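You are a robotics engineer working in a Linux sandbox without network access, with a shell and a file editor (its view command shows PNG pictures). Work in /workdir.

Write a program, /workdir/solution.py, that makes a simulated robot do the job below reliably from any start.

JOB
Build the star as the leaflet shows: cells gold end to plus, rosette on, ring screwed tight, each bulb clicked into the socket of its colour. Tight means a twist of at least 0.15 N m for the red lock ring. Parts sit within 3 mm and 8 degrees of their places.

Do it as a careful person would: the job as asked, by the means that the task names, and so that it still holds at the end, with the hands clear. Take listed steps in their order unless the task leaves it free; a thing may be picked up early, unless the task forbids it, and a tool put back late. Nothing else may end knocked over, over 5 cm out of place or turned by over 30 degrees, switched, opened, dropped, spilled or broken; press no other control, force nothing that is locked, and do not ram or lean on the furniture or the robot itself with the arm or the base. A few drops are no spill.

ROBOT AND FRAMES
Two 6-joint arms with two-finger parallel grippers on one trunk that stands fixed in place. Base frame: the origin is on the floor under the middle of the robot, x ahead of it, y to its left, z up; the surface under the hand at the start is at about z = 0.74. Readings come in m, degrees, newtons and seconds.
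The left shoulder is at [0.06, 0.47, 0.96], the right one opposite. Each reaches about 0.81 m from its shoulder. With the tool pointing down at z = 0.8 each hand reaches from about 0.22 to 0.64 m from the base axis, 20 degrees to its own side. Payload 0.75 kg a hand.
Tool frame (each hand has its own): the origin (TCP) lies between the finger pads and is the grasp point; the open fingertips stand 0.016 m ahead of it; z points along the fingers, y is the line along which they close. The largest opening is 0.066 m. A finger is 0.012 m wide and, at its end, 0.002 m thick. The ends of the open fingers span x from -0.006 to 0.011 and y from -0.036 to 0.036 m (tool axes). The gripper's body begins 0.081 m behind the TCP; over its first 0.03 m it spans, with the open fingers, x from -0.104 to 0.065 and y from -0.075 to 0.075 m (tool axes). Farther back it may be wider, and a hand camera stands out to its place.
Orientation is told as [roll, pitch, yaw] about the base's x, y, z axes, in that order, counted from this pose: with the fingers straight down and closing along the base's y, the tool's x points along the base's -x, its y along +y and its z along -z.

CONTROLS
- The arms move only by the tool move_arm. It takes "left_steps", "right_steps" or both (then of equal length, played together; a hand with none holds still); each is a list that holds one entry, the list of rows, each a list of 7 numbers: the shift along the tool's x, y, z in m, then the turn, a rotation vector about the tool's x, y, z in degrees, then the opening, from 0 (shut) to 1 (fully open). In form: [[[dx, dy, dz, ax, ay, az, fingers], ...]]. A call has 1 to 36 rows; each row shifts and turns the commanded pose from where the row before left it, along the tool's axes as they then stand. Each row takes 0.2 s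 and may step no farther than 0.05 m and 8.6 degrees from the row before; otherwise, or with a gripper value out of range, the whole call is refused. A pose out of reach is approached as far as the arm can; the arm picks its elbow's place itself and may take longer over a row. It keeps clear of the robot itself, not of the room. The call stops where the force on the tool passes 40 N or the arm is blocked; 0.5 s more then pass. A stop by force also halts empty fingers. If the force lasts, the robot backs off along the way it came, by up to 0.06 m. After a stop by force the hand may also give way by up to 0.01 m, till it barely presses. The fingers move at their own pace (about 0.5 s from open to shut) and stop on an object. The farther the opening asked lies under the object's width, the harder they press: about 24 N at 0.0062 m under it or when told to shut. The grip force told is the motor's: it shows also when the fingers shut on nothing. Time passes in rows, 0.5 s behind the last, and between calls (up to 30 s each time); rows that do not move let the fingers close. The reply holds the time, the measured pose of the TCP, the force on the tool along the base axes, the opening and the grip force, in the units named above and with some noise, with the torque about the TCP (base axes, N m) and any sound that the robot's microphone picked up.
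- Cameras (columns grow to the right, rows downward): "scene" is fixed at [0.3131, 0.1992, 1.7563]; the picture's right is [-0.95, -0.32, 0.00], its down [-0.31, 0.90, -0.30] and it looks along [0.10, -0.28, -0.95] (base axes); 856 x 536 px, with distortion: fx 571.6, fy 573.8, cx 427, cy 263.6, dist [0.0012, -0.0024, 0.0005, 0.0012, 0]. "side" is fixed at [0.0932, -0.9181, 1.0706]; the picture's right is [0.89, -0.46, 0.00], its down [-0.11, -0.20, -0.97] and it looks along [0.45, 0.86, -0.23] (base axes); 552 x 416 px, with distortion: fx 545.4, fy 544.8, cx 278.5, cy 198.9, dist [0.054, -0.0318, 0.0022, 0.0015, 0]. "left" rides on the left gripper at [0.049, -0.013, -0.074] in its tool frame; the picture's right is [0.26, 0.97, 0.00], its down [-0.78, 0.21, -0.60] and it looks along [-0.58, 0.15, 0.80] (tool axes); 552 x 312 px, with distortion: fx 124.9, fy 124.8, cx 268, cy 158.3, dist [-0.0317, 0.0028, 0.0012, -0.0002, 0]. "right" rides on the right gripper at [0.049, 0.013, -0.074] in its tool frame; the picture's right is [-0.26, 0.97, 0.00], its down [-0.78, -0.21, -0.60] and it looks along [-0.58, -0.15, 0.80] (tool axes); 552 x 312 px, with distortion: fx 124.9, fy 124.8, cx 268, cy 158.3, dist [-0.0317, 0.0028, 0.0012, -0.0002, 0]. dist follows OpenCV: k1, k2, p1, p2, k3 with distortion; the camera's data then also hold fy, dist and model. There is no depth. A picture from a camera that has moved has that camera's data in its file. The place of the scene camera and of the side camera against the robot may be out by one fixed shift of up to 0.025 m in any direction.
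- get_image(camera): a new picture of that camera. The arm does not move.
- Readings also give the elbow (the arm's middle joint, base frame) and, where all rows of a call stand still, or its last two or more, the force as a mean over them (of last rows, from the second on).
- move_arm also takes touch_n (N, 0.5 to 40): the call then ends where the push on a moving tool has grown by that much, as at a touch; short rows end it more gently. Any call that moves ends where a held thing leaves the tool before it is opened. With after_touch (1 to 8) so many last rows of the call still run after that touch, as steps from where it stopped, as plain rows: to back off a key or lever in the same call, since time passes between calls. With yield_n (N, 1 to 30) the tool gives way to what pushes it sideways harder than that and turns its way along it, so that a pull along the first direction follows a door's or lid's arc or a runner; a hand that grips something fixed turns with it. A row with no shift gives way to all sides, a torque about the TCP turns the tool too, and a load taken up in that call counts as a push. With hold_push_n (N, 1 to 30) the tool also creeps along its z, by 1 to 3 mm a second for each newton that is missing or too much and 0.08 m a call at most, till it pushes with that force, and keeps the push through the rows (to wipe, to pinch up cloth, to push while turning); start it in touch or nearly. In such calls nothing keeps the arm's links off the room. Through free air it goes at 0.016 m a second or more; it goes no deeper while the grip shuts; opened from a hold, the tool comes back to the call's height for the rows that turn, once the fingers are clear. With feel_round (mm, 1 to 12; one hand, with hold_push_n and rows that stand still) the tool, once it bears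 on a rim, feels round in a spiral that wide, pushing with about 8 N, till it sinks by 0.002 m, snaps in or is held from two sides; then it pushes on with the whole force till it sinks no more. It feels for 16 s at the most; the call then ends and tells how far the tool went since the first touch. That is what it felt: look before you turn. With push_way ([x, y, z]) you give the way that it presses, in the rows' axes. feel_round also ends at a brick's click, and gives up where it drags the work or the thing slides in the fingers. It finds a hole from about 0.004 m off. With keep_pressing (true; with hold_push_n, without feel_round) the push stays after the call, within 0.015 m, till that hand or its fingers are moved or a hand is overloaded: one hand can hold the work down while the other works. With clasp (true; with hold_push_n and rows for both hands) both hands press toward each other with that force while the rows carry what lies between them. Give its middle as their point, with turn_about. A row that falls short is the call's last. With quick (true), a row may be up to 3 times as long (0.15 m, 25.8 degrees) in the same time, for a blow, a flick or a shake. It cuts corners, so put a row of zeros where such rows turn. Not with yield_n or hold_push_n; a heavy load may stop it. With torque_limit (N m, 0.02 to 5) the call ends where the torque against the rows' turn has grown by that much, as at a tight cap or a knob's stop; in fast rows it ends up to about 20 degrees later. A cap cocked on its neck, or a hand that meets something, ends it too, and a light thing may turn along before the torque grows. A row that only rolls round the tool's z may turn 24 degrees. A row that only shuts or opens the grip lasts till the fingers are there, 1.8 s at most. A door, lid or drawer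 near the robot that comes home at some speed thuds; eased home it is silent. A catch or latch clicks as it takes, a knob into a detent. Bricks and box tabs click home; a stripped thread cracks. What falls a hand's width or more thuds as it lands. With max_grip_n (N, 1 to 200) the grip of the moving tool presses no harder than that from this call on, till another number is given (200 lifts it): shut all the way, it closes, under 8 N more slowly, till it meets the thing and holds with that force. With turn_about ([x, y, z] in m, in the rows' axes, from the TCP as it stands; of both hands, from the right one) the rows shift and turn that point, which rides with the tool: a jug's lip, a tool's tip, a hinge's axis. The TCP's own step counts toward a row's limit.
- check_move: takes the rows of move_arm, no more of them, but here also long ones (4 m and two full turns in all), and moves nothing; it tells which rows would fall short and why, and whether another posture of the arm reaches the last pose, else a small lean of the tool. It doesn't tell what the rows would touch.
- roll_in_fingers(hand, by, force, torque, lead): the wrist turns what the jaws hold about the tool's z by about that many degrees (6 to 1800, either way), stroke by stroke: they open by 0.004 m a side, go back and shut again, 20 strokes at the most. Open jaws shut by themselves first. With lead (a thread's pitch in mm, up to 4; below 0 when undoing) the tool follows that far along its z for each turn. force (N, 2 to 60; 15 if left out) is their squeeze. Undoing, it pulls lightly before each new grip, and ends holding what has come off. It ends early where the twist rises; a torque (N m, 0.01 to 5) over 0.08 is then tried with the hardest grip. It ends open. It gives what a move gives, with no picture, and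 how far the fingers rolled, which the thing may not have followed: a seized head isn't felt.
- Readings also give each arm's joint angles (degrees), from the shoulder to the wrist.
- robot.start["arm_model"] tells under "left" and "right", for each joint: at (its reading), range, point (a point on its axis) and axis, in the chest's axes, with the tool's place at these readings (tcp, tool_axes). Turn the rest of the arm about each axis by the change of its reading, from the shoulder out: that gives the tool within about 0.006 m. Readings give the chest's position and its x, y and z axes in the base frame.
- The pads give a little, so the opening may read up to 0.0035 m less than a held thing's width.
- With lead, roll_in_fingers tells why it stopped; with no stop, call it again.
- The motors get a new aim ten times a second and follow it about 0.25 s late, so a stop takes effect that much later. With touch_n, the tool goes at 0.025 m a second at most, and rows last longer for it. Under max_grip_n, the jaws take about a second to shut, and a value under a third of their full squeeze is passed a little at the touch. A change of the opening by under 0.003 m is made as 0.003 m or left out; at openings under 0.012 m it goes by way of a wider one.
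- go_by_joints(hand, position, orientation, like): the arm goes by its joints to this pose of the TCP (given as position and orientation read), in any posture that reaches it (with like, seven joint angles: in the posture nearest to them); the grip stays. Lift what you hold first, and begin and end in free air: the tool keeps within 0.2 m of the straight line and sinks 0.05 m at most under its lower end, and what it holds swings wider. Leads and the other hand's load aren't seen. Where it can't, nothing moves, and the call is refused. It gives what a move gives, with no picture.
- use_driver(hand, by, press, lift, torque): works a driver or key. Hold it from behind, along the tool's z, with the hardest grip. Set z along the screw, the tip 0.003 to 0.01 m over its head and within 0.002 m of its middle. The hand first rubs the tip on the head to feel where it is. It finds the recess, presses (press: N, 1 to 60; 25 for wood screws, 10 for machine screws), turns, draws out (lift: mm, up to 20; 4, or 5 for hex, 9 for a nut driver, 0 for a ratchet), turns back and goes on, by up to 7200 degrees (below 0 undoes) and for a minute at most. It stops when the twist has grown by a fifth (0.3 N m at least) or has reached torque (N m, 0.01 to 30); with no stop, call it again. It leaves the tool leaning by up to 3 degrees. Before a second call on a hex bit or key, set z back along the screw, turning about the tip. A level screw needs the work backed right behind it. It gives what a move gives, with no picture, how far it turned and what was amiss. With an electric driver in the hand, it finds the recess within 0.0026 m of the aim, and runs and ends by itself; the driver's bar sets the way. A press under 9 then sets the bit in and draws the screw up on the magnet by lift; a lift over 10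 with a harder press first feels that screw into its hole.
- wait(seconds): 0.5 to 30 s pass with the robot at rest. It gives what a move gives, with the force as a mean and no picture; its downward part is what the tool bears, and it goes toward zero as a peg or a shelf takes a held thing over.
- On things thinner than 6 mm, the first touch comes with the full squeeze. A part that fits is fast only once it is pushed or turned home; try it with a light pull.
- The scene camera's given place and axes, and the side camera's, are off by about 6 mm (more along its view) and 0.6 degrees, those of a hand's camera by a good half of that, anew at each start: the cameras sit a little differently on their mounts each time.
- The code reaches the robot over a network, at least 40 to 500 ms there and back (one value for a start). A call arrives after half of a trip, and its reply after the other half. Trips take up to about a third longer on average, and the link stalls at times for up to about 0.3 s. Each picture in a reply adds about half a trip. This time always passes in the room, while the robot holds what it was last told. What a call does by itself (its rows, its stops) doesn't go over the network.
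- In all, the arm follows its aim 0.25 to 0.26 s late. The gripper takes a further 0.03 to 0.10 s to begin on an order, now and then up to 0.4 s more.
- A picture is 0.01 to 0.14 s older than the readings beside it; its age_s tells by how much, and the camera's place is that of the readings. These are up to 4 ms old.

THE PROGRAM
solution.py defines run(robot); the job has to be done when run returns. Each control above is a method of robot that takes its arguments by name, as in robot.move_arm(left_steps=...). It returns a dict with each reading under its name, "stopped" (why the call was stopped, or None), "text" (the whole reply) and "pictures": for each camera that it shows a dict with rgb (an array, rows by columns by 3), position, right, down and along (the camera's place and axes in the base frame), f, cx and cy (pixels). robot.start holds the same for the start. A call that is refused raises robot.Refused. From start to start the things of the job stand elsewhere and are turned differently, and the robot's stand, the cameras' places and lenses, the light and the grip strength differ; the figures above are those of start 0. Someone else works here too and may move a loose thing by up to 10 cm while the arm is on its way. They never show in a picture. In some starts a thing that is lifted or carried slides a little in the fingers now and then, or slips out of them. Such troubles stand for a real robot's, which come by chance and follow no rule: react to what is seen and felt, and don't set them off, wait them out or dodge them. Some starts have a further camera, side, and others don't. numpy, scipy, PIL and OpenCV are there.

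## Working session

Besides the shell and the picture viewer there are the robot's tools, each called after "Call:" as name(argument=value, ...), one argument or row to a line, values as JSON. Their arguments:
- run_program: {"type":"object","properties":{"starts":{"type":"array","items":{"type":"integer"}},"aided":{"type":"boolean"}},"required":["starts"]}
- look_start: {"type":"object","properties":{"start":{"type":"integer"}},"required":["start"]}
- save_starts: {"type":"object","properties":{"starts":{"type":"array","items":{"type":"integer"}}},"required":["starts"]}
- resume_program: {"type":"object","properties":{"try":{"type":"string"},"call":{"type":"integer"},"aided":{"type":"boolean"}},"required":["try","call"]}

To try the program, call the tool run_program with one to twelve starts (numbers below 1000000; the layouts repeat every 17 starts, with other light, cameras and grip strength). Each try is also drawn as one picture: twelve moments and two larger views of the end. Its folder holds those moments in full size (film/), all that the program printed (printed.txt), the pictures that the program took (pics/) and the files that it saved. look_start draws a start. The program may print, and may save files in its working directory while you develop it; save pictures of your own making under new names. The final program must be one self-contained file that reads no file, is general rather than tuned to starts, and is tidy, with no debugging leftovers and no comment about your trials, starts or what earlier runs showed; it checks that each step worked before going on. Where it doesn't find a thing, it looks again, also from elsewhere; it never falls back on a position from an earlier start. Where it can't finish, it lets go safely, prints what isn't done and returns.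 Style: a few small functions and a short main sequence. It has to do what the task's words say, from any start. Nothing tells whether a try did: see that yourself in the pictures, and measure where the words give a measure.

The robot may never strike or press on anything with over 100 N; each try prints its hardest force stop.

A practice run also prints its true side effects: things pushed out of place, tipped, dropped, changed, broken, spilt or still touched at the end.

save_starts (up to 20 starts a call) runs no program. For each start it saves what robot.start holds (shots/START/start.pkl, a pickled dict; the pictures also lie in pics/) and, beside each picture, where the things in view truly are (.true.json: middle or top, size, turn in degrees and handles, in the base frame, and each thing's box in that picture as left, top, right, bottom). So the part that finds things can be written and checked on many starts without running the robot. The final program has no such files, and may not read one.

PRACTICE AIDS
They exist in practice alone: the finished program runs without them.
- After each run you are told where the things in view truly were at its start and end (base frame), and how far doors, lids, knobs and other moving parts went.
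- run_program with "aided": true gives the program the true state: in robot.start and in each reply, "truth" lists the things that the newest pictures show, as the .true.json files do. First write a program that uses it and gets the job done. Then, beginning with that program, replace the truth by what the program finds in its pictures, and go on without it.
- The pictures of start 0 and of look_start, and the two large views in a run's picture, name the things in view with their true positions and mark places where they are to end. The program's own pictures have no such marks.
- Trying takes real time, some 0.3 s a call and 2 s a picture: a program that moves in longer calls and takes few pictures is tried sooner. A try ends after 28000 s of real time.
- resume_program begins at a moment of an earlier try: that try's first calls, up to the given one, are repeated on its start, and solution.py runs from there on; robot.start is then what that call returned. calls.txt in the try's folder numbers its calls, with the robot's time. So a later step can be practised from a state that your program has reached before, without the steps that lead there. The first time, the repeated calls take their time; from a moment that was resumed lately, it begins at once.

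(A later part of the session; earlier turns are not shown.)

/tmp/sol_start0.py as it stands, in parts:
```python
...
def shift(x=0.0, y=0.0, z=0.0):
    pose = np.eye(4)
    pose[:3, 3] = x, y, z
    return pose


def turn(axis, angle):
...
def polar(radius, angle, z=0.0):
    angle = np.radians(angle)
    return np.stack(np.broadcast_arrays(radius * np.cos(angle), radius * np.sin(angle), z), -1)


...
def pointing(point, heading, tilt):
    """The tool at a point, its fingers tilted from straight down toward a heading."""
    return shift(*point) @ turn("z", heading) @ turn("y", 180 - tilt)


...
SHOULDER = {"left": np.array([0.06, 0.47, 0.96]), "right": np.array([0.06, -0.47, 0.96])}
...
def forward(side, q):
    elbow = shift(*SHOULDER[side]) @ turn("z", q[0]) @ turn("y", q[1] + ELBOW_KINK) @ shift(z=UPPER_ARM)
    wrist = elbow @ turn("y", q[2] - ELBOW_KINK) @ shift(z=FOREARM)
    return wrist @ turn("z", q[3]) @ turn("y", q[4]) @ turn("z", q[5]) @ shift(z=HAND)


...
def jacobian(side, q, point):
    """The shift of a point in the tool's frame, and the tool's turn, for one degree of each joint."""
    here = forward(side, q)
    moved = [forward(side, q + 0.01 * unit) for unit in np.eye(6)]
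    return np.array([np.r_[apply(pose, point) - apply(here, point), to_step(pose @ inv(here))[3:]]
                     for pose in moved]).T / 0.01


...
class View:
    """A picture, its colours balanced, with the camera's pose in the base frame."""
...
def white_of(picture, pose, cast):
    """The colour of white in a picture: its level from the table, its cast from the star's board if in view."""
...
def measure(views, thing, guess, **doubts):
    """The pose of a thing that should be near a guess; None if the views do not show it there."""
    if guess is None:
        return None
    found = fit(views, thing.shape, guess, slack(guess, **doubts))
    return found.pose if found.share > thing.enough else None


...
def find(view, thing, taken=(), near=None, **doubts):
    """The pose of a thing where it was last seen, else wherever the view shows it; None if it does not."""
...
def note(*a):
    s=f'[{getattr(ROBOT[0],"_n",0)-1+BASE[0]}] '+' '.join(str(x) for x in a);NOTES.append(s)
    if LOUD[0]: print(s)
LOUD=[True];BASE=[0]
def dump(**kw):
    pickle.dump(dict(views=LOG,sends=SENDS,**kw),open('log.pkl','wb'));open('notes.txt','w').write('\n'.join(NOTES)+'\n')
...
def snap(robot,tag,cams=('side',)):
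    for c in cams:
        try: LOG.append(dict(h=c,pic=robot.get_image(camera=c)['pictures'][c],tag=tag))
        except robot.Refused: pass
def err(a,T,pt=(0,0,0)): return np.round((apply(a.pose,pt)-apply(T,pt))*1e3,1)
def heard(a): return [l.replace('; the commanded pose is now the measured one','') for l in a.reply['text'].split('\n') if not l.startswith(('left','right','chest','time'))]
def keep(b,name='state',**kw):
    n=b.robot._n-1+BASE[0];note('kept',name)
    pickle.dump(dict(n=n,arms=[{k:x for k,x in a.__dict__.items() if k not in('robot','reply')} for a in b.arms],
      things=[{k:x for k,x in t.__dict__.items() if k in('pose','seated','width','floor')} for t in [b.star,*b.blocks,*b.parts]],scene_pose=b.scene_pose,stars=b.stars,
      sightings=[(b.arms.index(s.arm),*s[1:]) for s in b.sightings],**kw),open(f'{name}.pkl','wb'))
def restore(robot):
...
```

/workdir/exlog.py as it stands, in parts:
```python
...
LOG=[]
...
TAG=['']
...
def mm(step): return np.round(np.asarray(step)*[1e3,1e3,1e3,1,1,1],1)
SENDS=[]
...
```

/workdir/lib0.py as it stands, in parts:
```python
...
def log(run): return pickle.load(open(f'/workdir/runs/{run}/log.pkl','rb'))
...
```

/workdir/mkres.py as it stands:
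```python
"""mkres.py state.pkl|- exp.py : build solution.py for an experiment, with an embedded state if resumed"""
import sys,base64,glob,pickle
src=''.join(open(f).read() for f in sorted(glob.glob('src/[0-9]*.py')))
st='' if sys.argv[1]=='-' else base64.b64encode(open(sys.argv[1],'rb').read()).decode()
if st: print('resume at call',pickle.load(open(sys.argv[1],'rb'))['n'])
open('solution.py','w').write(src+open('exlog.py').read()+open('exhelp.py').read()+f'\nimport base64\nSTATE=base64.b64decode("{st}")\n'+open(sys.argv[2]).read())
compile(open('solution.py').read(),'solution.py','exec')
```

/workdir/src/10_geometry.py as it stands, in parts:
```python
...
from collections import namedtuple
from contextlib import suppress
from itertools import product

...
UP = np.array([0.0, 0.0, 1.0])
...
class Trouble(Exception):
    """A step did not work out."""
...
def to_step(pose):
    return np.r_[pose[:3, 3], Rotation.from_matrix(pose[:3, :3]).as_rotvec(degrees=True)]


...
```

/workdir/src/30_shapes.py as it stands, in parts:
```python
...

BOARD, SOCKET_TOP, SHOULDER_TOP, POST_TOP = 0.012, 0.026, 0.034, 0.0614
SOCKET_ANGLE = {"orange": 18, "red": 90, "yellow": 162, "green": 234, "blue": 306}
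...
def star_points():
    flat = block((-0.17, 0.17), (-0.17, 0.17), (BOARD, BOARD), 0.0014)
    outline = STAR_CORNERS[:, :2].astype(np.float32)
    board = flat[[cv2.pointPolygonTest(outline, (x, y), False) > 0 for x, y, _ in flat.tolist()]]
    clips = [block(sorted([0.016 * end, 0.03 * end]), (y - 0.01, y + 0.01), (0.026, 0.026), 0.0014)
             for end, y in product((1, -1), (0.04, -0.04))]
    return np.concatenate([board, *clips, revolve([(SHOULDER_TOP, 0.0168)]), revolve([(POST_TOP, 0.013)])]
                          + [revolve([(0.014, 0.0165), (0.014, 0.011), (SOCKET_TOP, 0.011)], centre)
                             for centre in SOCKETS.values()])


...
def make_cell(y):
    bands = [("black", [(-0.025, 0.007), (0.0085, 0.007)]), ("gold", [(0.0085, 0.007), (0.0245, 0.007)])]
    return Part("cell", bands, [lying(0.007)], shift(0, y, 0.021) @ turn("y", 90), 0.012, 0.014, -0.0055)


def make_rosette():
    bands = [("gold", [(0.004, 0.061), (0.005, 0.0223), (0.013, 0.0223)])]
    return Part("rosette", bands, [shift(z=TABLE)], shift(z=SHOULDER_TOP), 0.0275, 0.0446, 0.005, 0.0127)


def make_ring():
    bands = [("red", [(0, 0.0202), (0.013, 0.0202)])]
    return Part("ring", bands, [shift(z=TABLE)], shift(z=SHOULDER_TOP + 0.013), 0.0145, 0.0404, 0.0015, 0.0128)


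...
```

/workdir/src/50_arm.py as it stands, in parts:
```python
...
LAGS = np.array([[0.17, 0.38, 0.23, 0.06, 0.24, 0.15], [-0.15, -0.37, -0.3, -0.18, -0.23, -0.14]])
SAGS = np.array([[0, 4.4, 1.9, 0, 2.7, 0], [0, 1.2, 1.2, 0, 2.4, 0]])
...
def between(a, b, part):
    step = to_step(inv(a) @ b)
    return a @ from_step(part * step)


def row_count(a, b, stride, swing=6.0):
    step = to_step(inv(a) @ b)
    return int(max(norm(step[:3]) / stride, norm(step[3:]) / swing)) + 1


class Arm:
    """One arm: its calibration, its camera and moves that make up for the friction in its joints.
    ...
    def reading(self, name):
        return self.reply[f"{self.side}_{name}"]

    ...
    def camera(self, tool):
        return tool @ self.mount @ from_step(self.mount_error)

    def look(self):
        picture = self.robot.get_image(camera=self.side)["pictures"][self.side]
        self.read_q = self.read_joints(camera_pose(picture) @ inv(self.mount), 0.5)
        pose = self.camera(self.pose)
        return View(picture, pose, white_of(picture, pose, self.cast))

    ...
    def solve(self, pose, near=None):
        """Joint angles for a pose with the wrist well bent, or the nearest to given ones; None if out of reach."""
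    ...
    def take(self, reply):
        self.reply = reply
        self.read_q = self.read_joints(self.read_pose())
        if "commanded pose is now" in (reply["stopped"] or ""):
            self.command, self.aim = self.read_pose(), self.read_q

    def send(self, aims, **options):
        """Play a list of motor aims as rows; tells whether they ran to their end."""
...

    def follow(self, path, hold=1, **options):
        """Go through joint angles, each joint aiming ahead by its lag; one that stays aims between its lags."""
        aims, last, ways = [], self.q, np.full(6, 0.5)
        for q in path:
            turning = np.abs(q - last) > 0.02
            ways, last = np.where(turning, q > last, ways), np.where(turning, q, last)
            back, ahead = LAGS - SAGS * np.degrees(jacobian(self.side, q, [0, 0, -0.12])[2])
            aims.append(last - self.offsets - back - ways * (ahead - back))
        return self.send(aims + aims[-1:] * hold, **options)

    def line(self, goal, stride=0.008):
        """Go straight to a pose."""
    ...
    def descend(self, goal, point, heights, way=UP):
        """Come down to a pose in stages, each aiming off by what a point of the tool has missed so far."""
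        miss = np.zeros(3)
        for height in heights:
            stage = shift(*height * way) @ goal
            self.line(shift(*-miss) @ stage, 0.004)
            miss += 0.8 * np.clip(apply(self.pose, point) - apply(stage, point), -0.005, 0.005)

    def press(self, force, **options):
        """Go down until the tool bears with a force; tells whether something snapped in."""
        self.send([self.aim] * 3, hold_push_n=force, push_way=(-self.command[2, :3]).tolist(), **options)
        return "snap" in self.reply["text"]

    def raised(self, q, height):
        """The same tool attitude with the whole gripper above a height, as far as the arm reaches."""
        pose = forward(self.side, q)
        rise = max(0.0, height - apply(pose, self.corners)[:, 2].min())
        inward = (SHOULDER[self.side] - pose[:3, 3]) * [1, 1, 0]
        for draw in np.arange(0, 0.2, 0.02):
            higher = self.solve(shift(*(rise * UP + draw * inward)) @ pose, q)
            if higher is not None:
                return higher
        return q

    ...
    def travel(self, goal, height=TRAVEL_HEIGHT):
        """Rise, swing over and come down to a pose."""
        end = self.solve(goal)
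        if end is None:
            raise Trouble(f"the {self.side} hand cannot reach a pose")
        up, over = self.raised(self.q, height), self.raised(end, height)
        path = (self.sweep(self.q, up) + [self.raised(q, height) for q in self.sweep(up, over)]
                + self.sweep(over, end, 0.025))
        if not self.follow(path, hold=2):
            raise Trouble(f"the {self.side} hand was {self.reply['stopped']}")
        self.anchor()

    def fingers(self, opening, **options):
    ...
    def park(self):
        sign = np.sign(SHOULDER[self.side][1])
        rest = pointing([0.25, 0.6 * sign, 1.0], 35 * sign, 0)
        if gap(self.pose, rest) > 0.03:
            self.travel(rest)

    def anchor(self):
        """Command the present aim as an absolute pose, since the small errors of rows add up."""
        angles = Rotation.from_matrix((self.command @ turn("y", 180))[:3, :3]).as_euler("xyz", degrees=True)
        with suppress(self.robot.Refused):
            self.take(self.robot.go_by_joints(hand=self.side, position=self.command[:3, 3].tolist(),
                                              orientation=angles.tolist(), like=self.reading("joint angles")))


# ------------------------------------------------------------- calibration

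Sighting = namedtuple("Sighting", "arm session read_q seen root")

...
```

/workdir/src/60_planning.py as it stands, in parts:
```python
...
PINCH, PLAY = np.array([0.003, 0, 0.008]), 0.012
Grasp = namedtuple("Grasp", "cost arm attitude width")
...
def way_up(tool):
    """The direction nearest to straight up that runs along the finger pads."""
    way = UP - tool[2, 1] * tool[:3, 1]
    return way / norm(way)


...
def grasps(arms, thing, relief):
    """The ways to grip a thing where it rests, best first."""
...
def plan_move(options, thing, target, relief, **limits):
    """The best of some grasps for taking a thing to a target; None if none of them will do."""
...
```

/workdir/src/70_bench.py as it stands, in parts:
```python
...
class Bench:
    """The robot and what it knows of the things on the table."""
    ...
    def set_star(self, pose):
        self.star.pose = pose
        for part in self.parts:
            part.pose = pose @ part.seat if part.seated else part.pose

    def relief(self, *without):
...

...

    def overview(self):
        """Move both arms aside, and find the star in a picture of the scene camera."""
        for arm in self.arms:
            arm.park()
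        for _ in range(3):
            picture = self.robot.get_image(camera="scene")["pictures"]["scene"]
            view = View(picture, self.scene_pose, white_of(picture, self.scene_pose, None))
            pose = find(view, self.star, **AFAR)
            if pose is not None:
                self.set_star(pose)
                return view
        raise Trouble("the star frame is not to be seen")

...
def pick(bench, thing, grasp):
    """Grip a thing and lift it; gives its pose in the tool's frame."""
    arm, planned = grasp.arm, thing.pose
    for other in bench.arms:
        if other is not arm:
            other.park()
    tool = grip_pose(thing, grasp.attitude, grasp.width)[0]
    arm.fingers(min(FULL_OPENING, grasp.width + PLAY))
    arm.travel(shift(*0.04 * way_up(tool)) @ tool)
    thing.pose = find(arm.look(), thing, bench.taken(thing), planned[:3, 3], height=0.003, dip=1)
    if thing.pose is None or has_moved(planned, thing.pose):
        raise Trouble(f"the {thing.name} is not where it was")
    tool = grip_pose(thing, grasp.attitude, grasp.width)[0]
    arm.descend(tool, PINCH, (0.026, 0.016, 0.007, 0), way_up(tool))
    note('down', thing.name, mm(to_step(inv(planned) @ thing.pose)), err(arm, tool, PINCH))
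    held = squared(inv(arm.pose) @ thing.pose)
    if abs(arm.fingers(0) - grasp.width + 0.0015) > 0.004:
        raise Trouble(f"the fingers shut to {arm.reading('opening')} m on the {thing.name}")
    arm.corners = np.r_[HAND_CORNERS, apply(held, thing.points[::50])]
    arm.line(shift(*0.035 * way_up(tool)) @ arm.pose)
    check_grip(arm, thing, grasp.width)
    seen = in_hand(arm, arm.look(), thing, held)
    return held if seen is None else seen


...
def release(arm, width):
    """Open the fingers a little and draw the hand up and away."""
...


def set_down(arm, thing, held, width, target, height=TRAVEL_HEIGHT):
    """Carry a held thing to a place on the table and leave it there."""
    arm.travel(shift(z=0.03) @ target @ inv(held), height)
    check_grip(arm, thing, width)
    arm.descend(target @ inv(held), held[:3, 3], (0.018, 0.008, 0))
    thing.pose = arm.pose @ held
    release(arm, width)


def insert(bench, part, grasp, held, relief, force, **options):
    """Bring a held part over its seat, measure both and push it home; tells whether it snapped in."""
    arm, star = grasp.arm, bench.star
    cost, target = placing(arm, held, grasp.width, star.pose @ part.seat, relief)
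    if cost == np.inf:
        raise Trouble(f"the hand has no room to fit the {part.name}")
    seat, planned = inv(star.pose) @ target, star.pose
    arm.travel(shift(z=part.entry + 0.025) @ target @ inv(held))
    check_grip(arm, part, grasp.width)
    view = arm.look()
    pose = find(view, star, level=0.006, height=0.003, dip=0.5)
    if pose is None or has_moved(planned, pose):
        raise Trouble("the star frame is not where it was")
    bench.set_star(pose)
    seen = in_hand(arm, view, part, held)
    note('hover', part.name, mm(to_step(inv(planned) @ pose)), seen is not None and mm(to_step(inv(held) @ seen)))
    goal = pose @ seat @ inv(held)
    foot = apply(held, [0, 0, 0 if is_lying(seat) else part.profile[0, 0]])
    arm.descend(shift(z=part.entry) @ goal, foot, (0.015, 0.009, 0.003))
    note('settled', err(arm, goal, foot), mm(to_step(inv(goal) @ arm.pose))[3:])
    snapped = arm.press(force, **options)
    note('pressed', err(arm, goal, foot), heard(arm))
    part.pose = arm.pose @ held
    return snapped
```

View /workdir/v/t.png

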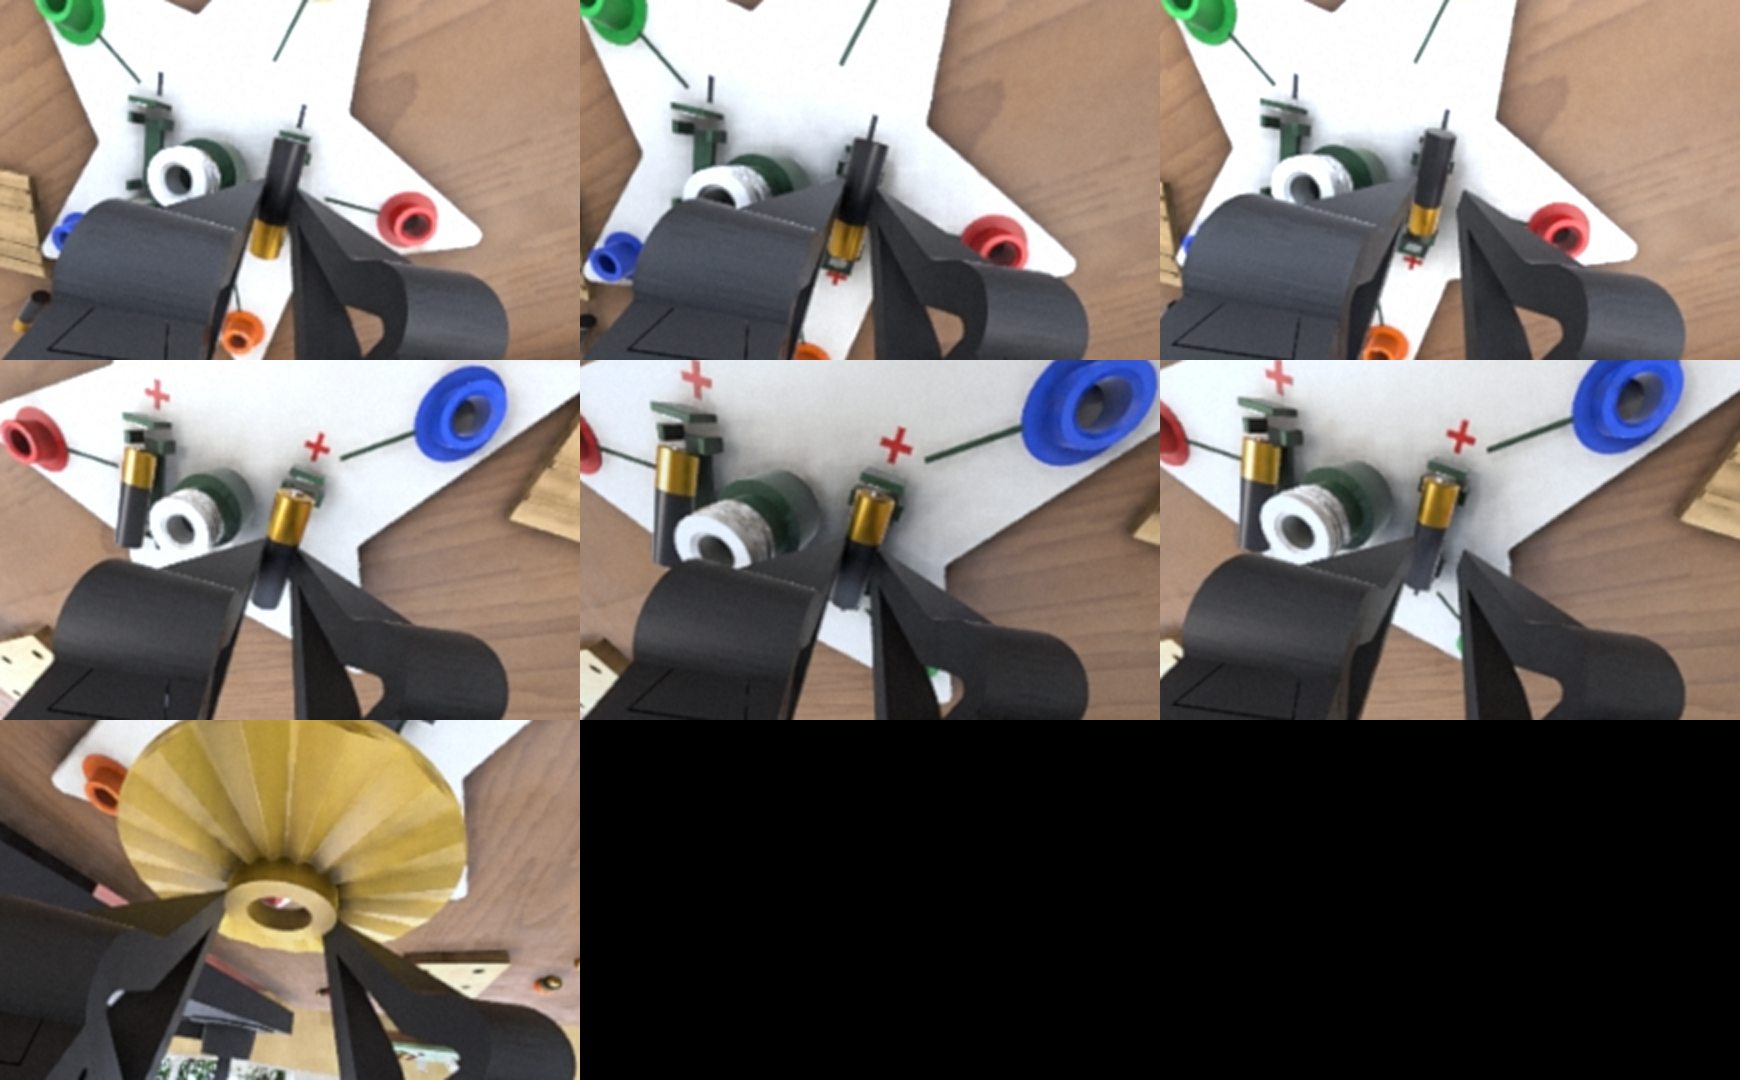

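```bash
cd /workdir && cat > t.py <<'E'
from dev import *
L=log('028_start3')
for s in L['sends']:
    if s['n'] in(125,128,129,130,149,152,153,154,117,118,119,120,141,142,143,144):
        q=s['q1']+s['offsets'];back,ahead=LAGS-SAGS*np.degrees(jacobian(s['h'],q,[0,0,-.12])[2])
        print(s['n'],len(s['aims']),'q',s['q1'].round(1),'moved',(s['q1']-s['q0']).round(2),'aimstep',(s['aims'][-1]-s['aim0']).round(2),'lag',(s['q1']-s['aims'][-1]).round(2))
        if s['n'] in(130,154,120,144): print('   back',back,'ahead',ahead)
E
python t.py
```

```text
117 5 q [-43.2  40.9  82.6  18.6  58.3  68.5] moved [-0.28  1.14  1.29  0.39 -2.68  0.72] aimstep [-0.28  1.25  1.06  0.49 -2.56  0.84] lag [ 0.06  0.32 -0.05  0.09  0.2  -0.3 ]
118 4 q [-43.1  41.6  83.4  18.6  56.6  68.1] moved [ 0.11  0.75  0.73 -0.02 -1.74 -0.4 ] aimstep [ 0.33  1.02  0.21 -0.01 -1.18 -0.7 ] lag [-0.17  0.06  0.47  0.08 -0.36 -0.  ]
119 3 q [-43.1  42.9  82.9  19.   56.1  67.9] moved [-0.    1.31 -0.47  0.4  -0.5  -0.22] aimstep [ 0.02  1.07 -0.82  0.4  -0.91 -0.31] lag [-0.19  0.3   0.81  0.08  0.05  0.1 ]
120 3 q [-43.1  43.6  82.9  19.   55.3  67.5] moved [ 0.    0.65 -0.02  0.01 -0.8  -0.39] aimstep [-0.2   0.78  0.02 -0.09 -0.74 -0.34] lag [ 0.01  0.17  0.77  0.18 -0.01  0.04]
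   back [0.17 2.53 0.68 0.06 0.22 0.15] ahead [-0.15  0.22 -0.01 -0.18 -0.25 -0.14]
125 24 q [-64.4  51.1  59.3  20.6  60.2 143.5] moved [-21.3   10.83 -22.82   2.53   0.91  74.6 ] aimstep [-21.38  13.9  -23.38   2.59   1.33  74.34] lag [ 0.09 -0.07  0.97 -0.07 -0.53  0.  ]
128 3 q [-64.3  52.3  59.5  21.1  59.7 142.9] moved [ 0.03  0.84  0.57  0.42 -0.68 -0.63] aimstep [ 0.27  0.68  0.66  0.47 -1.12 -0.71] lag [-0.16  0.48  0.49 -0.07  0.04  0.09]
129 2 q [-64.4  52.7  58.7  20.8  60.1 142.9] moved [-0.01  0.33 -0.82 -0.26  0.4   0.04] aimstep [-0.17  0.65 -1.43 -0.25  0.52  0.3 ] lag [ 0.    0.17  1.09 -0.09 -0.08 -0.17]
130 4 q [-64.3  53.6  58.2  21.   58.8 142.6] moved [ 0.04  0.98 -0.42  0.18 -1.24 -0.32] aimstep [ 0.18  0.79  0.11  0.4  -1.33 -0.59] lag [-0.14  0.35  0.57 -0.3   0.01  0.11]
   back [0.17 2.87 0.78 0.06 0.26 0.15] ahead [-0.15  0.31  0.05 -0.18 -0.21 -0.14]
141 3 q [-40.   25.8 111.4   1.2  41.2  22.1] moved [-0.39 -0.12  0.1  -0.42 -1.92 -5.4 ] aimstep [-0.48 -0.1   0.38  0.   -2.25 -6.04] lag [ 0.15  2.18 -0.08  0.05  0.17  0.08]
142 4 q [-39.9  27.  111.7   1.3  39.6  22.1] moved [ 0.07  1.23  0.28  0.1  -1.58 -0.01] aimstep [ 0.32  3.32  0.17  0.11 -1.49  0.31] lag [-0.11  0.09  0.03  0.04  0.08 -0.24]
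143 4 q [-40.   28.4 111.7   1.1  38.2  22.6] moved [-0.05  1.4   0.01 -0.22 -1.41  0.5 ] aimstep [-0.37  1.34 -0.63 -0.11 -1.36 -0.08] lag [ 0.21  0.16  0.67 -0.06  0.04  0.34]
144 3 q [-40.   29.3 111.6   1.4  37.1  22.4] moved [ 0.01  0.91 -0.06  0.31 -1.07 -0.22] aimstep [ 0.2   0.98  0.03  0.24 -1.01 -0.24] lag [ 0.02  0.08  0.58  0.   -0.02  0.36]
   back [0.17 2.09 0.59 0.06 0.24 0.15] ahead [-0.15  0.1  -0.07 -0.18 -0.23 -0.14]
149 16 q [-46.2  50.7  58.7 -10.8  66.4  -9.8] moved [ -6.38  25.98 -52.21 -12.31  23.36 -31.85] aimstep [ -6.26  27.74 -51.62 -12.41  23.24 -31.45] lag [ 0.02  0.54 -0.08  0.13  0.28 -0.35]
152 3 q [-46.1  51.4  59.  -11.1  65.1  -9.2] moved [ 0.12  0.69  0.24 -0.33 -1.22  0.46] aimstep [ 0.31  0.73  0.63 -0.31 -1.61  0.32] lag [-0.14  0.56 -0.39  0.14  0.57 -0.07]
153 3 q [-46.1  51.8  59.6 -11.3  64.2  -9.2] moved [-0.02  0.39  0.61 -0.18 -0.89  0.05] aimstep [-0.34  0.43  0.3  -0.07 -0.72  0.15] lag [ 0.18  0.52 -0.09  0.03  0.4  -0.17]
154 2 q [-46.1  52.2  59.6 -11.3  63.3  -8.9] moved [-0.01  0.41 -0.02 -0.05 -0.91  0.25] aimstep [ 0.17  0.62 -0.9   0.09 -0.43  0.12] lag [ 0.    0.31  0.8  -0.11 -0.09 -0.04]
   back [0.17 2.83 0.77 0.06 0.25 0.15] ahead [-0.15  0.3   0.04 -0.18 -0.22 -0.14]
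```

```bash
cd /workdir
cat > e18.py <<'E'
def joints(a,q):
    ways=np.where(np.abs(q-a.q)>.02,q>a.q,.5)
    back,ahead=LAGS-SAGS*np.degrees(jacobian(a.side,q,[0,0,-.12])[2])
    a.aim=q-a.offsets-back-ways*(ahead-back);a.command=forward(a.side,a.aim);q0=a.read_q;t0=a.reply['time'];a.anchor()
    REC.append(dict(h=a.side,q0=q0,q1=a.read_q,aim=a.aim,goal=q-a.offsets,t=a.reply['time']-t0,text=a.reply['text']))
REC=[]
def run(robot):
  LOUD[0]=False
  try:
    b,S=restore(robot);rng=np.random.default_rng(1);out={}
    for a in b.arms:
      sg=1 if a.side=='left' else -1
      for r,tilt in((.58,0),(.55,-15),(.62,35),(.45,0),(.42,-38),(.33,10)):
        h=-sg*rng.uniform(20,55);p=SHOULDER[a.side]+polar(r,h,.82-.96);T=pointing(p,h,tilt)@turn('z',rng.uniform(-60,60))
        if a.solve(shift(z=.04)@T) is None: continue
        for m in 'ABC':
          a.travel(shift(z=.04)@T)
          if m=='A': a.descend(T,PINCH,(.026,.016,.007,0))
          if m=='B':
            for z in(.02,.008,0): joints(a,a.solve(shift(z=z)@T,a.q))
          if m=='C':
            for z in(.02,.008,0): a.line(shift(z=z)@T,.05)
          e=err(a,T,PINCH);out.setdefault(m,[]).append(e);note(a.side,r,tilt,m,e)
          if m=='B':
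            for k in range(2): joints(a,a.solve(T,a.q));e=err(a,T,PINCH);out.setdefault('B%d'%k,[]).append(e);note('   ',e)
      a.park()
    for m,e in out.items(): print(m,np.sqrt(np.mean(np.square(e),0)),np.abs(e).max(0))
  finally: dump(rec=REC)
E
python mkres.py runs/023_start3/s2.pkl e18.py
```

```text
resume at call 113
```

Call:
resume_program(
  try="023_start3",
  call=113,
  aided=true,
)

```text
start 3: the program ran to its end; ended at 459 s after 184 calls; force stops 0; side effects: none; picture: runs/029_start3/film.png
truly, at the start (base frame, m): star frame middle [0.461, -0.05, 0.771], turned 173.0 degrees; gold rosette middle [0.699, 0.26, 0.746], turned 61.0 degrees; green bulb middle [0.358, -0.336, 0.751], turned 20.0 degrees; white bulb middle [0.655, -0.263, 0.751], turned -73.0 degrees; red bulb middle [0.318, -0.426, 0.751], turned -65.0 degrees; orange bulb middle [0.635, -0.356, 0.751], turned -164.0 degrees; blue bulb middle [0.472, -0.518, 0.751], turned 113.0 degrees; yellow bulb middle [0.419, -0.352, 0.751], turned 169.0 degrees; penlight cell middle [0.363, 0.227, 0.747], turned 113.0 degrees; penlight cell middle [0.457, 0.185, 0.753], turned -122.0 degrees; red lock ring middle [0.504, 0.316, 0.746], turned 176.0 degrees; bulb holder middle [0.51, -0.35, 0.749], turned -90.0 degrees; cell rest middle [0.437, 0.197, 0.744], turned -122.0 degrees
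truly, at the end (base frame, m): star frame middle [0.394, -0.004, 0.771], turned 144.0 degrees; gold rosette middle [0.699, 0.26, 0.746], turned 61.0 degrees; green bulb middle [0.358, -0.336, 0.751], turned 20.0 degrees; white bulb middle [0.655, -0.263, 0.751], turned -73.0 degrees; red bulb middle [0.318, -0.426, 0.751], turned -65.0 degrees; orange bulb middle [0.635, -0.356, 0.751], turned -164.0 degrees; blue bulb middle [0.472, -0.518, 0.751], turned 113.0 degrees; yellow bulb middle [0.419, -0.352, 0.751], turned 169.0 degrees; penlight cell middle [0.363, 0.227, 0.747], turned 113.0 degrees; penlight cell middle [0.457, 0.185, 0.753], turned -122.0 degrees; red lock ring middle [0.504, 0.316, 0.746], turned 176.0 degrees; bulb holder middle [0.51, -0.35, 0.749], turned -90.0 degrees
A [0.58 0.49 0.68] [1.3 0.8 1.2]
B [0.35 0.43 0.43] [0.6 0.8 0.8]
B0 [0.59 0.6  1.54] [1.3 1.2 3.9]
B1 [0.45 0.54 0.98] [0.7 1.  2.2]
C [0.36 0.41 0.91] [0.6 1.  1.9]
```

```bash
cd /workdir && cat runs/029_start3/notes.txt | head -70; cat > t.py <<'E'
from dev import *
R=log('029_start3')['rec'];print(R[0]['text'][:300]);print(np.mean([r['t'] for r in R]))
for k,r in enumerate(R):
    if k%5 in(2,3): print(k%5,r['h'][0],'moved',(r['q1']-r['q0']).round(2),'err',(r['q1']-r['goal']).round(2))
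E
python t.py
```

```text
[119] left 0.58 0 A [-0.1 -0.6 -0.5]
[124] left 0.58 0 B [ 0.3 -0.3 -0.4]
[125]     [-0.6  0.8 -1.8]
[126]     [0.2 0.6 0.8]
[131] left 0.58 0 C [ 0.2  0.1 -0.1]
[137] left 0.62 35 A [-1.3 -0.5 -1.2]
[142] left 0.62 35 B [ 0.6 -0.8  0.6]
[143]     [ 0.5 -0.5  0.1]
[144]     [0.6 0.4 0.1]
[149] left 0.62 35 C [0.4 0.4 0.2]
[155] left 0.45 0 A [-0.6  0.2 -0.7]
[160] left 0.45 0 B [0.3 0.2 0.2]
[161]     [ 0.4 -0.  -0.1]
[162]     [-0.4 -0.3 -0.3]
[167] left 0.45 0 C [-0.   0.6  0.6]
[173] left 0.42 -38 A [0.8 0.3 0.5]
[178] left 0.42 -38 B [-0.  -0.5 -0.8]
[179]     [-0.1  0.5 -1. ]
[180]     [-0.7  1.   0.2]
[185] left 0.42 -38 C [ 0.1 -0.2 -0.2]
[191] left 0.33 10 A [-0.5  0.8 -0.4]
[196] left 0.33 10 B [ 0.  -0.3 -0.1]
[197]     [-0.2  0.7 -0.3]
[198]     [ 0.1 -0.2  0.3]
[203] left 0.33 10 C [ 0.2 -0.1 -0.4]
[211] right 0.58 0 A [ 0.3 -0.5  0.5]
[216] right 0.58 0 B [0.5 0.3 0. ]
[217]     [-1.3 -1.2 -3.9]
[218]     [0.7 0.1 2.2]
[223] right 0.58 0 C [ 0.6 -1.  -1.9]
[229] right 0.62 35 A [-0.  -0.2 -0.7]
[234] right 0.62 35 B [0.2 0.6 0.2]
[235]     [ 0.8 -0.4  1. ]
[236]     [0.6 0.6 1.3]
[241] right 0.62 35 C [-0.4 -0.1 -0.3]
[247] right 0.45 0 A [-0.3 -0.3  0.5]
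[252] right 0.45 0 B [ 0.5 -0.1  0.3]
[253]     [ 0.5 -0.4 -0.2]
[254]     [-0.   0.6 -0.1]
[259] right 0.45 0 C [ 0.4  0.2 -0.8]
[265] right 0.42 -38 A [0.1 0.6 0.9]
[270] right 0.42 -38 B [-0.1 -0.2 -0.7]
[271]     [ 0.  -0.  -1.5]
[272]     [-0.   0.1 -1.4]
[277] right 0.42 -38 C [ 0.3 -0.1 -1.8]
[283] right 0.33 10 A [-0.5  0.5 -0.5]
[288] right 0.33 10 B [0.4 0.5 0.2]
[289]     [-0.3 -0.4 -0.9]
[290]     [-0.3 -0.7 -0.5]
[295] right 0.33 10 C [ 0.5 -0.2 -0.2]
time: 231.7
left_position: [0.5213, 0.1067, 0.8377]
left_orientation: [2.1, -0.2, -89.6]
left_force: [4.1, -1.0, 3.1]
left_ft_torque: [0.08, 0.26, 0.01]
left_opening: 0.0315
left_finger_force: 0.0
left_joint angles: [38.6, 56.6, 0.0, 40.7, -1.2, 80.9, -50.8]
left_elbow: [0.2811, 0.293, 1.0749]
right
0.8419999999999982
2 l moved [ 0.02  0.68  0.4   0.01 -0.98  0.  ] err [-0.01  0.12 -0.16  0.01  0.01  0.06]
3 l moved [-0.03 -0.03  0.34  0.18 -0.04 -0.12] err [-0.04  0.09  0.17  0.19 -0.03 -0.07]
2 l moved [ 0.05  0.83  0.15 -0.34 -1.07  0.47] err [-0.04  0.07 -0.22  0.08  0.04  0.29]
3 l moved [ 0.03 -0.03  0.21 -0.09 -0.29 -0.39] err [-0.01  0.04 -0.   -0.01 -0.25 -0.1 ]
2 l moved [ 0.    0.98  0.06 -0.02 -0.73 -0.  ] err [ 0.01  0.03 -0.11  0.08  0.16 -0.11]
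3 l moved [-0.01 -0.03  0.14 -0.   -0.27  0.19] err [ 0.    0.    0.03  0.08 -0.11  0.08]
2 l moved [-0.02  0.79  0.19 -0.12 -1.11  0.03] err [-0.02  0.11 -0.06 -0.08 -0.1  -0.18]
3 l moved [ 0.11 -0.04  0.17 -0.04 -0.02  0.26] err [ 0.09  0.07  0.11 -0.11 -0.11  0.08]
2 l moved [-0.02  1.36  0.47  0.02 -1.79 -0.08] err [-0.05  0.02  0.    0.09 -0.08 -0.28]
3 l moved [ 0.15  0.01  0.02 -0.21  0.2   0.41] err [ 0.1   0.03  0.02 -0.12  0.11  0.13]
2 r moved [ 0.    0.48  0.58 -0.08 -1.12 -0.01] err [ 0.04  0.23 -0.47 -0.1   0.26 -0.02]
3 r moved [-0.13  0.02  0.73  0.26 -0.28  0.11] err [-0.09  0.25  0.26  0.17 -0.03  0.08]
2 r moved [-0.    0.89  0.18  0.12 -1.03 -0.08] err [ 0.    0.    0.05  0.33 -0.24 -0.48]
3 r moved [-0.04  0.04 -0.41 -0.54  0.7   1.07] err [-0.04  0.04 -0.37 -0.21  0.46  0.59]
2 r moved [-0.16  0.85  0.32  0.22 -1.16 -0.01] err [-0.08  0.05 -0.16  0.09  0.14 -0.01]
3 r moved [ 0.03  0.01  0.09 -0.14 -0.12 -0.16] err [-0.05  0.06 -0.07 -0.05  0.02 -0.17]
2 r moved [-0.02  0.8   0.07  0.02 -1.02  0.09] err [-0.03  0.23 -0.2   0.03  0.22  0.05]
3 r moved [ 0.12  0.02  0.08 -0.23 -0.23 -0.02] err [ 0.09  0.25 -0.12 -0.2  -0.01  0.04]
2 r moved [ 0.07  1.33  0.5   0.01 -1.86  0.01] err [ 0.03  0.02 -0.08 -0.   -0.   -0.1 ]
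3 r moved [ 0.04  0.12  0.12 -0.27 -0.02  0.62] err [ 0.07  0.13  0.03 -0.27 -0.02  0.53]
```

```bash
cd /workdir
python - <<'E'
s=open('src/50_arm.py').read()
a=s.index("    def follow(self");b=s.index("    def raised(self")
s=s[:a]+'''    def aims_for(self, path):
        """Motor aims for a path: each joint aims ahead by its lag; one that stays aims between its lags."""
        aims, last, ways = [], self.q, np.full(6, 0.5)
        for q in path:
            turning = np.abs(q - last) > 0.02
            ways, last = np.where(turning, q > last, ways), np.where(turning, q, last)
            back, ahead = LAGS - SAGS * np.degrees(jacobian(self.side, q, [0, 0, -0.12])[2])
            aims.append(last - self.offsets - back - ways * (ahead - back))
        return aims

    def path_through(self, poses):
        path = [self.q]
        for pose in poses:
            path.append(self.solve(pose, path[-1]))
            if path[-1] is None:
                raise Trouble(f"the {self.side} hand cannot reach a pose")
        return path[1:]

    def check_move(self):
        if self.reply["stopped"]:
            raise Trouble(f"the {self.side} hand was {self.reply['stopped']}")

    def follow(self, path):
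        aims = self.aims_for(path)
        self.send(aims + aims[-1:])
        self.check_move()

    def line(self, goal):
        """Go straight to a pose."""
        count = row_count(self.pose, goal, 0.01)
        self.follow(self.path_through([between(self.pose, goal, k / count) for k in range(1, count + 1)]))

    def hop(self, goal):
        """Go to a pose close by, given as an absolute one, since the small errors of rows add up."""
        aim, = self.aims_for(self.path_through([goal]))
        command = forward(self.side, aim)
        angles = Rotation.from_matrix((command @ turn("y", 180))[:3, :3]).as_euler("xyz", degrees=True)
        try:
            reply = self.robot.go_by_joints(hand=self.side, position=command[:3, 3].tolist(),
                                            orientation=angles.tolist(), like=self.reading("joint angles"))
            self.command, self.aim = command, aim
            self.take(reply)
        except self.robot.Refused:
            self.send([aim] * 2)
        self.check_move()

    def descend(self, goal, heights, way=UP):
        for height in heights:
            self.hop(shift(*height * way) @ goal)

    def press(self, force, **options):
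        """Go down until the tool bears with a force; tells whether something snapped in."""
        self.send([self.aim] * 3, hold_push_n=force, push_way=(-self.command[2, :3]).tolist(), **options)
        return "snap" in self.reply["text"]

'''+s[b:]
s=s.replace('''        if not self.follow(path, hold=2):
            raise Trouble(f"the {self.side} hand was {self.reply['stopped']}")
        self.anchor()
''','''        self.follow(path)
''')
a=s.index("\n    def anchor(self");b=s.index("\n\n# ------------------------------------------------------------- calibration")
s=s[:a]+s[b:]
open('src/50_arm.py','w').write(s)
s=open('src/10_geometry.py').read().replace("from contextlib import suppress\n","from contextlib import suppress\n");open('src/10_geometry.py','w').write(s)
s=open('src/70_bench.py').read()
s=s.replace("arm.descend(tool, PINCH, (0.026, 0.016, 0.007, 0), way_up(tool))","arm.descend(tool, (0.022, 0.009, 0), way_up(tool))")
s=s.replace("arm.descend(target @ inv(held), held[:3, 3], (0.018, 0.008, 0))","arm.descend(target @ inv(held), (0.01, 0))")
s=s.replace("arm.descend(shift(z=part.entry) @ goal, foot, (0.015, 0.009, 0.003))","arm.descend(shift(z=part.entry) @ goal, (0.012, 0.003))")
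s=s.replace('''    def overview(self):
        """Move both arms aside, and find the star in a picture of the scene camera."""
        for arm in self.arms:
            arm.park()
        for _ in range(3):
            picture = self.robot.get_image(camera="scene")["pictures"]["scene"]
            view = View(picture, self.scene_pose, white_of(picture, self.scene_pose, None))
''','''    def scene(self):
        picture = self.robot.get_image(camera="scene")["pictures"]["scene"]
        return View(picture, self.scene_pose, white_of(picture, self.scene_pose, None))

    def overview(self):
        """Move both arms aside, and find the star in a picture of the scene camera."""
        for arm in self.arms:
            arm.park()
        for _ in range(3):
            view = self.scene()
''')
s=s.replace('''    pose = find(view, star, level=0.006, height=0.003, dip=0.5)
''','''    pose = measure([view], star, planned, level=0.006, height=0.003, dip=0.5)
    if pose is None:
        pose = measure([bench.scene()], star, planned);note('scene used')
''')
open('src/70_bench.py','w').write(s)
s=open('exlog.py').read()
s+='''_hop=Arm.hop
def hop(self,goal):
    r=dict(h=self.side,q0=self.read_q,aim0=self.aim,o={},by=[f.name for f in __import__('traceback').extract_stack()[-4:-1]],n=self.robot._n-1+BASE[0],t0=self.reply['time'],opening=self.opening)
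    try: _hop(self,goal)
    finally: r.update(aims=np.array([self.aim]),q1=self.read_q,t1=self.reply['time'],force=self.reading('force'),torque=self.reading('ft_torque'),stopped=self.reply.get('stopped'),offsets=self.offsets);SENDS.append(r)
Arm.hop=hop
_scene=Bench.scene
def scene(self):
    v=_scene(self);LOG.append(dict(h='scene',pic=v.picture,pose=v.pose,n=self.robot._n,tag=TAG[0],by=__import__('sys')._getframe(1).f_code.co_name));return v
Bench.scene=scene
'''
open('exlog.py','w').write(s)
E
cat > e16.py <<'E'
def run(robot):
  try:
    b,S=restore(robot);star=b.star
    for k,part in enumerate(b.cells+[b.rosette]):
        rel=b.relief(part);TAG[0]=part.name
        if k:
            plan=plan_move(grasps(b.arms,part,b.relief()),part,star.pose@part.seat,rel);g=plan.grasp;a=g.arm;note(part.name,round(plan.cost,2),a.side,g.attitude,g.width)
            held=pick(b,part,g);note('held',mm(to_step(held)),a.reading('opening'));keep(b,f'h{k}',held=held,g=(a.side,g.attitude,g.width))
        else: a=b.arms[0];held=S['held'];g=Grasp(0,a,*S['g'][1:])
        insert(b,part,g,held,rel,16 if k<2 else 8,feel_round=4);a.look();snap(robot,'pressed')
        release(a,g.width);v=a.look();seen=measure([v],part,star.pose@part.seat,level=.003,height=.005,dip=5)
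        note('seat',seen is not None and mm(to_step(inv(star.pose)@seen)));part.seated=True;b.set_star(star.pose);keep(b,f'c{k}')
    b.overview()
  finally: dump()
E
python mkres.py runs/028_start3/h0.pkl e16.py
```

```text
resume at call 125
```

Call:
resume_program(
  try="028_start3",
  call=125,
  aided=true,
)

```text
start 3: the program ran to its end; ended at 309 s after 51 calls; force stops 0; side effects: none; picture: runs/030_start3/film.png
truly, at the start (base frame, m): star frame middle [0.461, -0.05, 0.771], turned 173.0 degrees; gold rosette middle [0.699, 0.26, 0.746], turned 61.0 degrees; green bulb middle [0.358, -0.336, 0.751], turned 20.0 degrees; white bulb middle [0.655, -0.263, 0.751], turned -73.0 degrees; red bulb middle [0.318, -0.426, 0.751], turned -65.0 degrees; orange bulb middle [0.635, -0.356, 0.751], turned -164.0 degrees; blue bulb middle [0.472, -0.518, 0.751], turned 113.0 degrees; yellow bulb middle [0.419, -0.352, 0.751], turned 169.0 degrees; penlight cell middle [0.363, 0.227, 0.747], turned 113.0 degrees; penlight cell middle [0.457, 0.185, 0.753], turned -122.0 degrees; red lock ring middle [0.504, 0.316, 0.746], turned 176.0 degrees; bulb holder middle [0.51, -0.35, 0.749], turned -90.0 degrees; cell rest middle [0.437, 0.197, 0.744], turned -122.0 degrees
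truly, at the end (base frame, m): star frame middle [0.397, -0.007, 0.771], turned 144.0 degrees; gold rosette middle [0.406, 0.004, 0.783], turned -59.0 degrees; green bulb middle [0.358, -0.336, 0.751], turned 20.0 degrees; white bulb middle [0.655, -0.263, 0.751], turned -73.0 degrees; red bulb middle [0.318, -0.426, 0.751], turned -65.0 degrees; orange bulb middle [0.635, -0.356, 0.751], turned -164.0 degrees; blue bulb middle [0.472, -0.518, 0.751], turned 113.0 degrees; yellow bulb middle [0.419, -0.352, 0.751], turned 169.0 degrees; penlight cell middle [0.382, -0.028, 0.765], turned 143.0 degrees; red lock ring middle [0.504, 0.316, 0.746], turned 176.0 degrees; bulb holder middle [0.51, -0.35, 0.749], turned -90.0 degrees
[127] hover cell [ 1.  -0.6  0.5 -0.2  0.1  0.1] [-0.3  0.  -0.2  0.2 -0.3 -0. ]
[129] settled [ 0.1  0.6 13.8] [-0.   0.1  0.1]
[130] pressed [ 1.3 -1.2  1.4] ['the left tool went since the first touch: [0.0008, -0.0008, -0.0053]', 'heard: snap', 'stopped in row 3 (left hand): it sank and bears again, or is held from two sides']
[135] seat [-2.3 40.3 22.7  0.5 88.8 -0.5]
[135] kept c0
[135] cell 2.73 left (180, 0, 0) 0.014
[141] down cell [ 1.6  1.6 -0.8 -6.7 -0.2 -0. ] [0.6 0.1 0.2]
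[144] held [   1.5   -0.2   15.5 -126.7   -0.4 -127.5] 0.0126
[144] kept h1
[146] hover cell [-2.6  1.3  0.4  0.3  0.2  0.4] [ 1.4 -0.5 -1.   0.3  0.3  0. ]
[148] settled [ 2.2 -1.2 17.1] [ 0.  -0.4  0.2]
[149] pressed [ 3.1 -2.3  0.2] ['the left tool went since the first touch: [0.0001, 0.0, -0.0051]', 'heard: snap', 'stopped in row 3 (left hand): it sank and bears again, or is held from two sides']
[154] seat False
[154] kept c1
[154] rosette 2.45 left (0, 35, 0) 0.0446
[160] down rosette [-0.8  0.3  0.5 -0.3 -0.  -0. ] [-0.1 -0.2  0.2]
[163] held [  12.8   -0.4   21.5   -0.8 -146.7    0.3] 0.0427
[163] kept h2
[166] scene used
[166] hover rosette [-1.3 -0.6 -0.2  0.  -0.  -0.4] False
[168] settled [ 0.6  1.5 29.2] [-0.   0.3 -0.2]
[169] pressed [ 0.6 -0.6  3. ] ['the left tool went since the first touch: [-0.0003, 0.0002, -0.0248]', 'stopped in row 3 (left hand): it sank and bears again, or is held from two sides']
[174] seat [-1.7  0.1 36.1 -0.1 -0.3  0. ]
[174] kept c2
```

```bash
cd /workdir
python - <<'E'
s=open('src/30_shapes.py').read()
s=s.replace("0.012, 0.026, 0.034, 0.0614","0.012, 0.026, 0.0365, 0.0614")
s=s.replace('shift(0, y, 0.021) @ turn("y", 90), 0.012, 0.014','shift(0, y, 0.024) @ turn("y", 90), 0.007, 0.014')
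s=s.replace("shift(z=SHOULDER_TOP), 0.0275,","shift(z=SHOULDER_TOP), 0.025,").replace("0.013), 0.0145, 0.0404, 0.0015,","0.013), 0.012, 0.0404, 0.003,")
s=s.replace("(0.026, 0.026), 0.0014)","(0.029, 0.029), 0.0014)")
open('src/30_shapes.py','w').write(s)
E
cat > e19.py <<'E'
def run(robot):
  global PINCH
  try:
    b,S=restore(robot);star=b.star;part=b.ring;PINCH=np.array([0,0,.008])
    rel=b.relief(part);TAG[0]=part.name
    G=[g for g in grasps(b.arms,part,b.relief()) if g.attitude[1]==0]
    plan=plan_move(G,part,star.pose@part.seat,rel);g=plan.grasp;a=g.arm;note(part.name,round(plan.cost,2),a.side,g.attitude,g.width)
    held=pick(b,part,g);note('held',mm(to_step(held)),a.reading('opening'));keep(b,'h3',held=held,g=(a.side,g.attitude,g.width))
    insert(b,part,g,held,rel,6);a.look();snap(robot,'pressed');a.hop(a.pose);keep(b,'p3',held=held,g=(a.side,g.attitude,g.width))
    def st(): return mm(to_step(inv(star.pose)@a.pose@held)),a.q[5].round(0),a.reading('opening'),a.reading('force'),a.reading('ft_torque')
    note(*st())
    for k in range(7):
        a.take(robot.roll_in_fingers(hand=a.side,by=360,lead=2,torque=.2));note(*st(),heard(a),a.reply['time'])
        v=a.look();seen=measure([v],part,a.pose@held,level=.003,height=.003,dip=3);note('  seen',seen is not None and mm(to_step(inv(star.pose)@seen)))
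        if 'twist' in a.reply['text'] and k>1: break
    a.opening=.05;a.hop(shift(z=.04)@a.pose);b.overview()
  finally: dump()
E
python mkres.py runs/030_start3/c2.pkl e19.py
```

```text
resume at call 174
```

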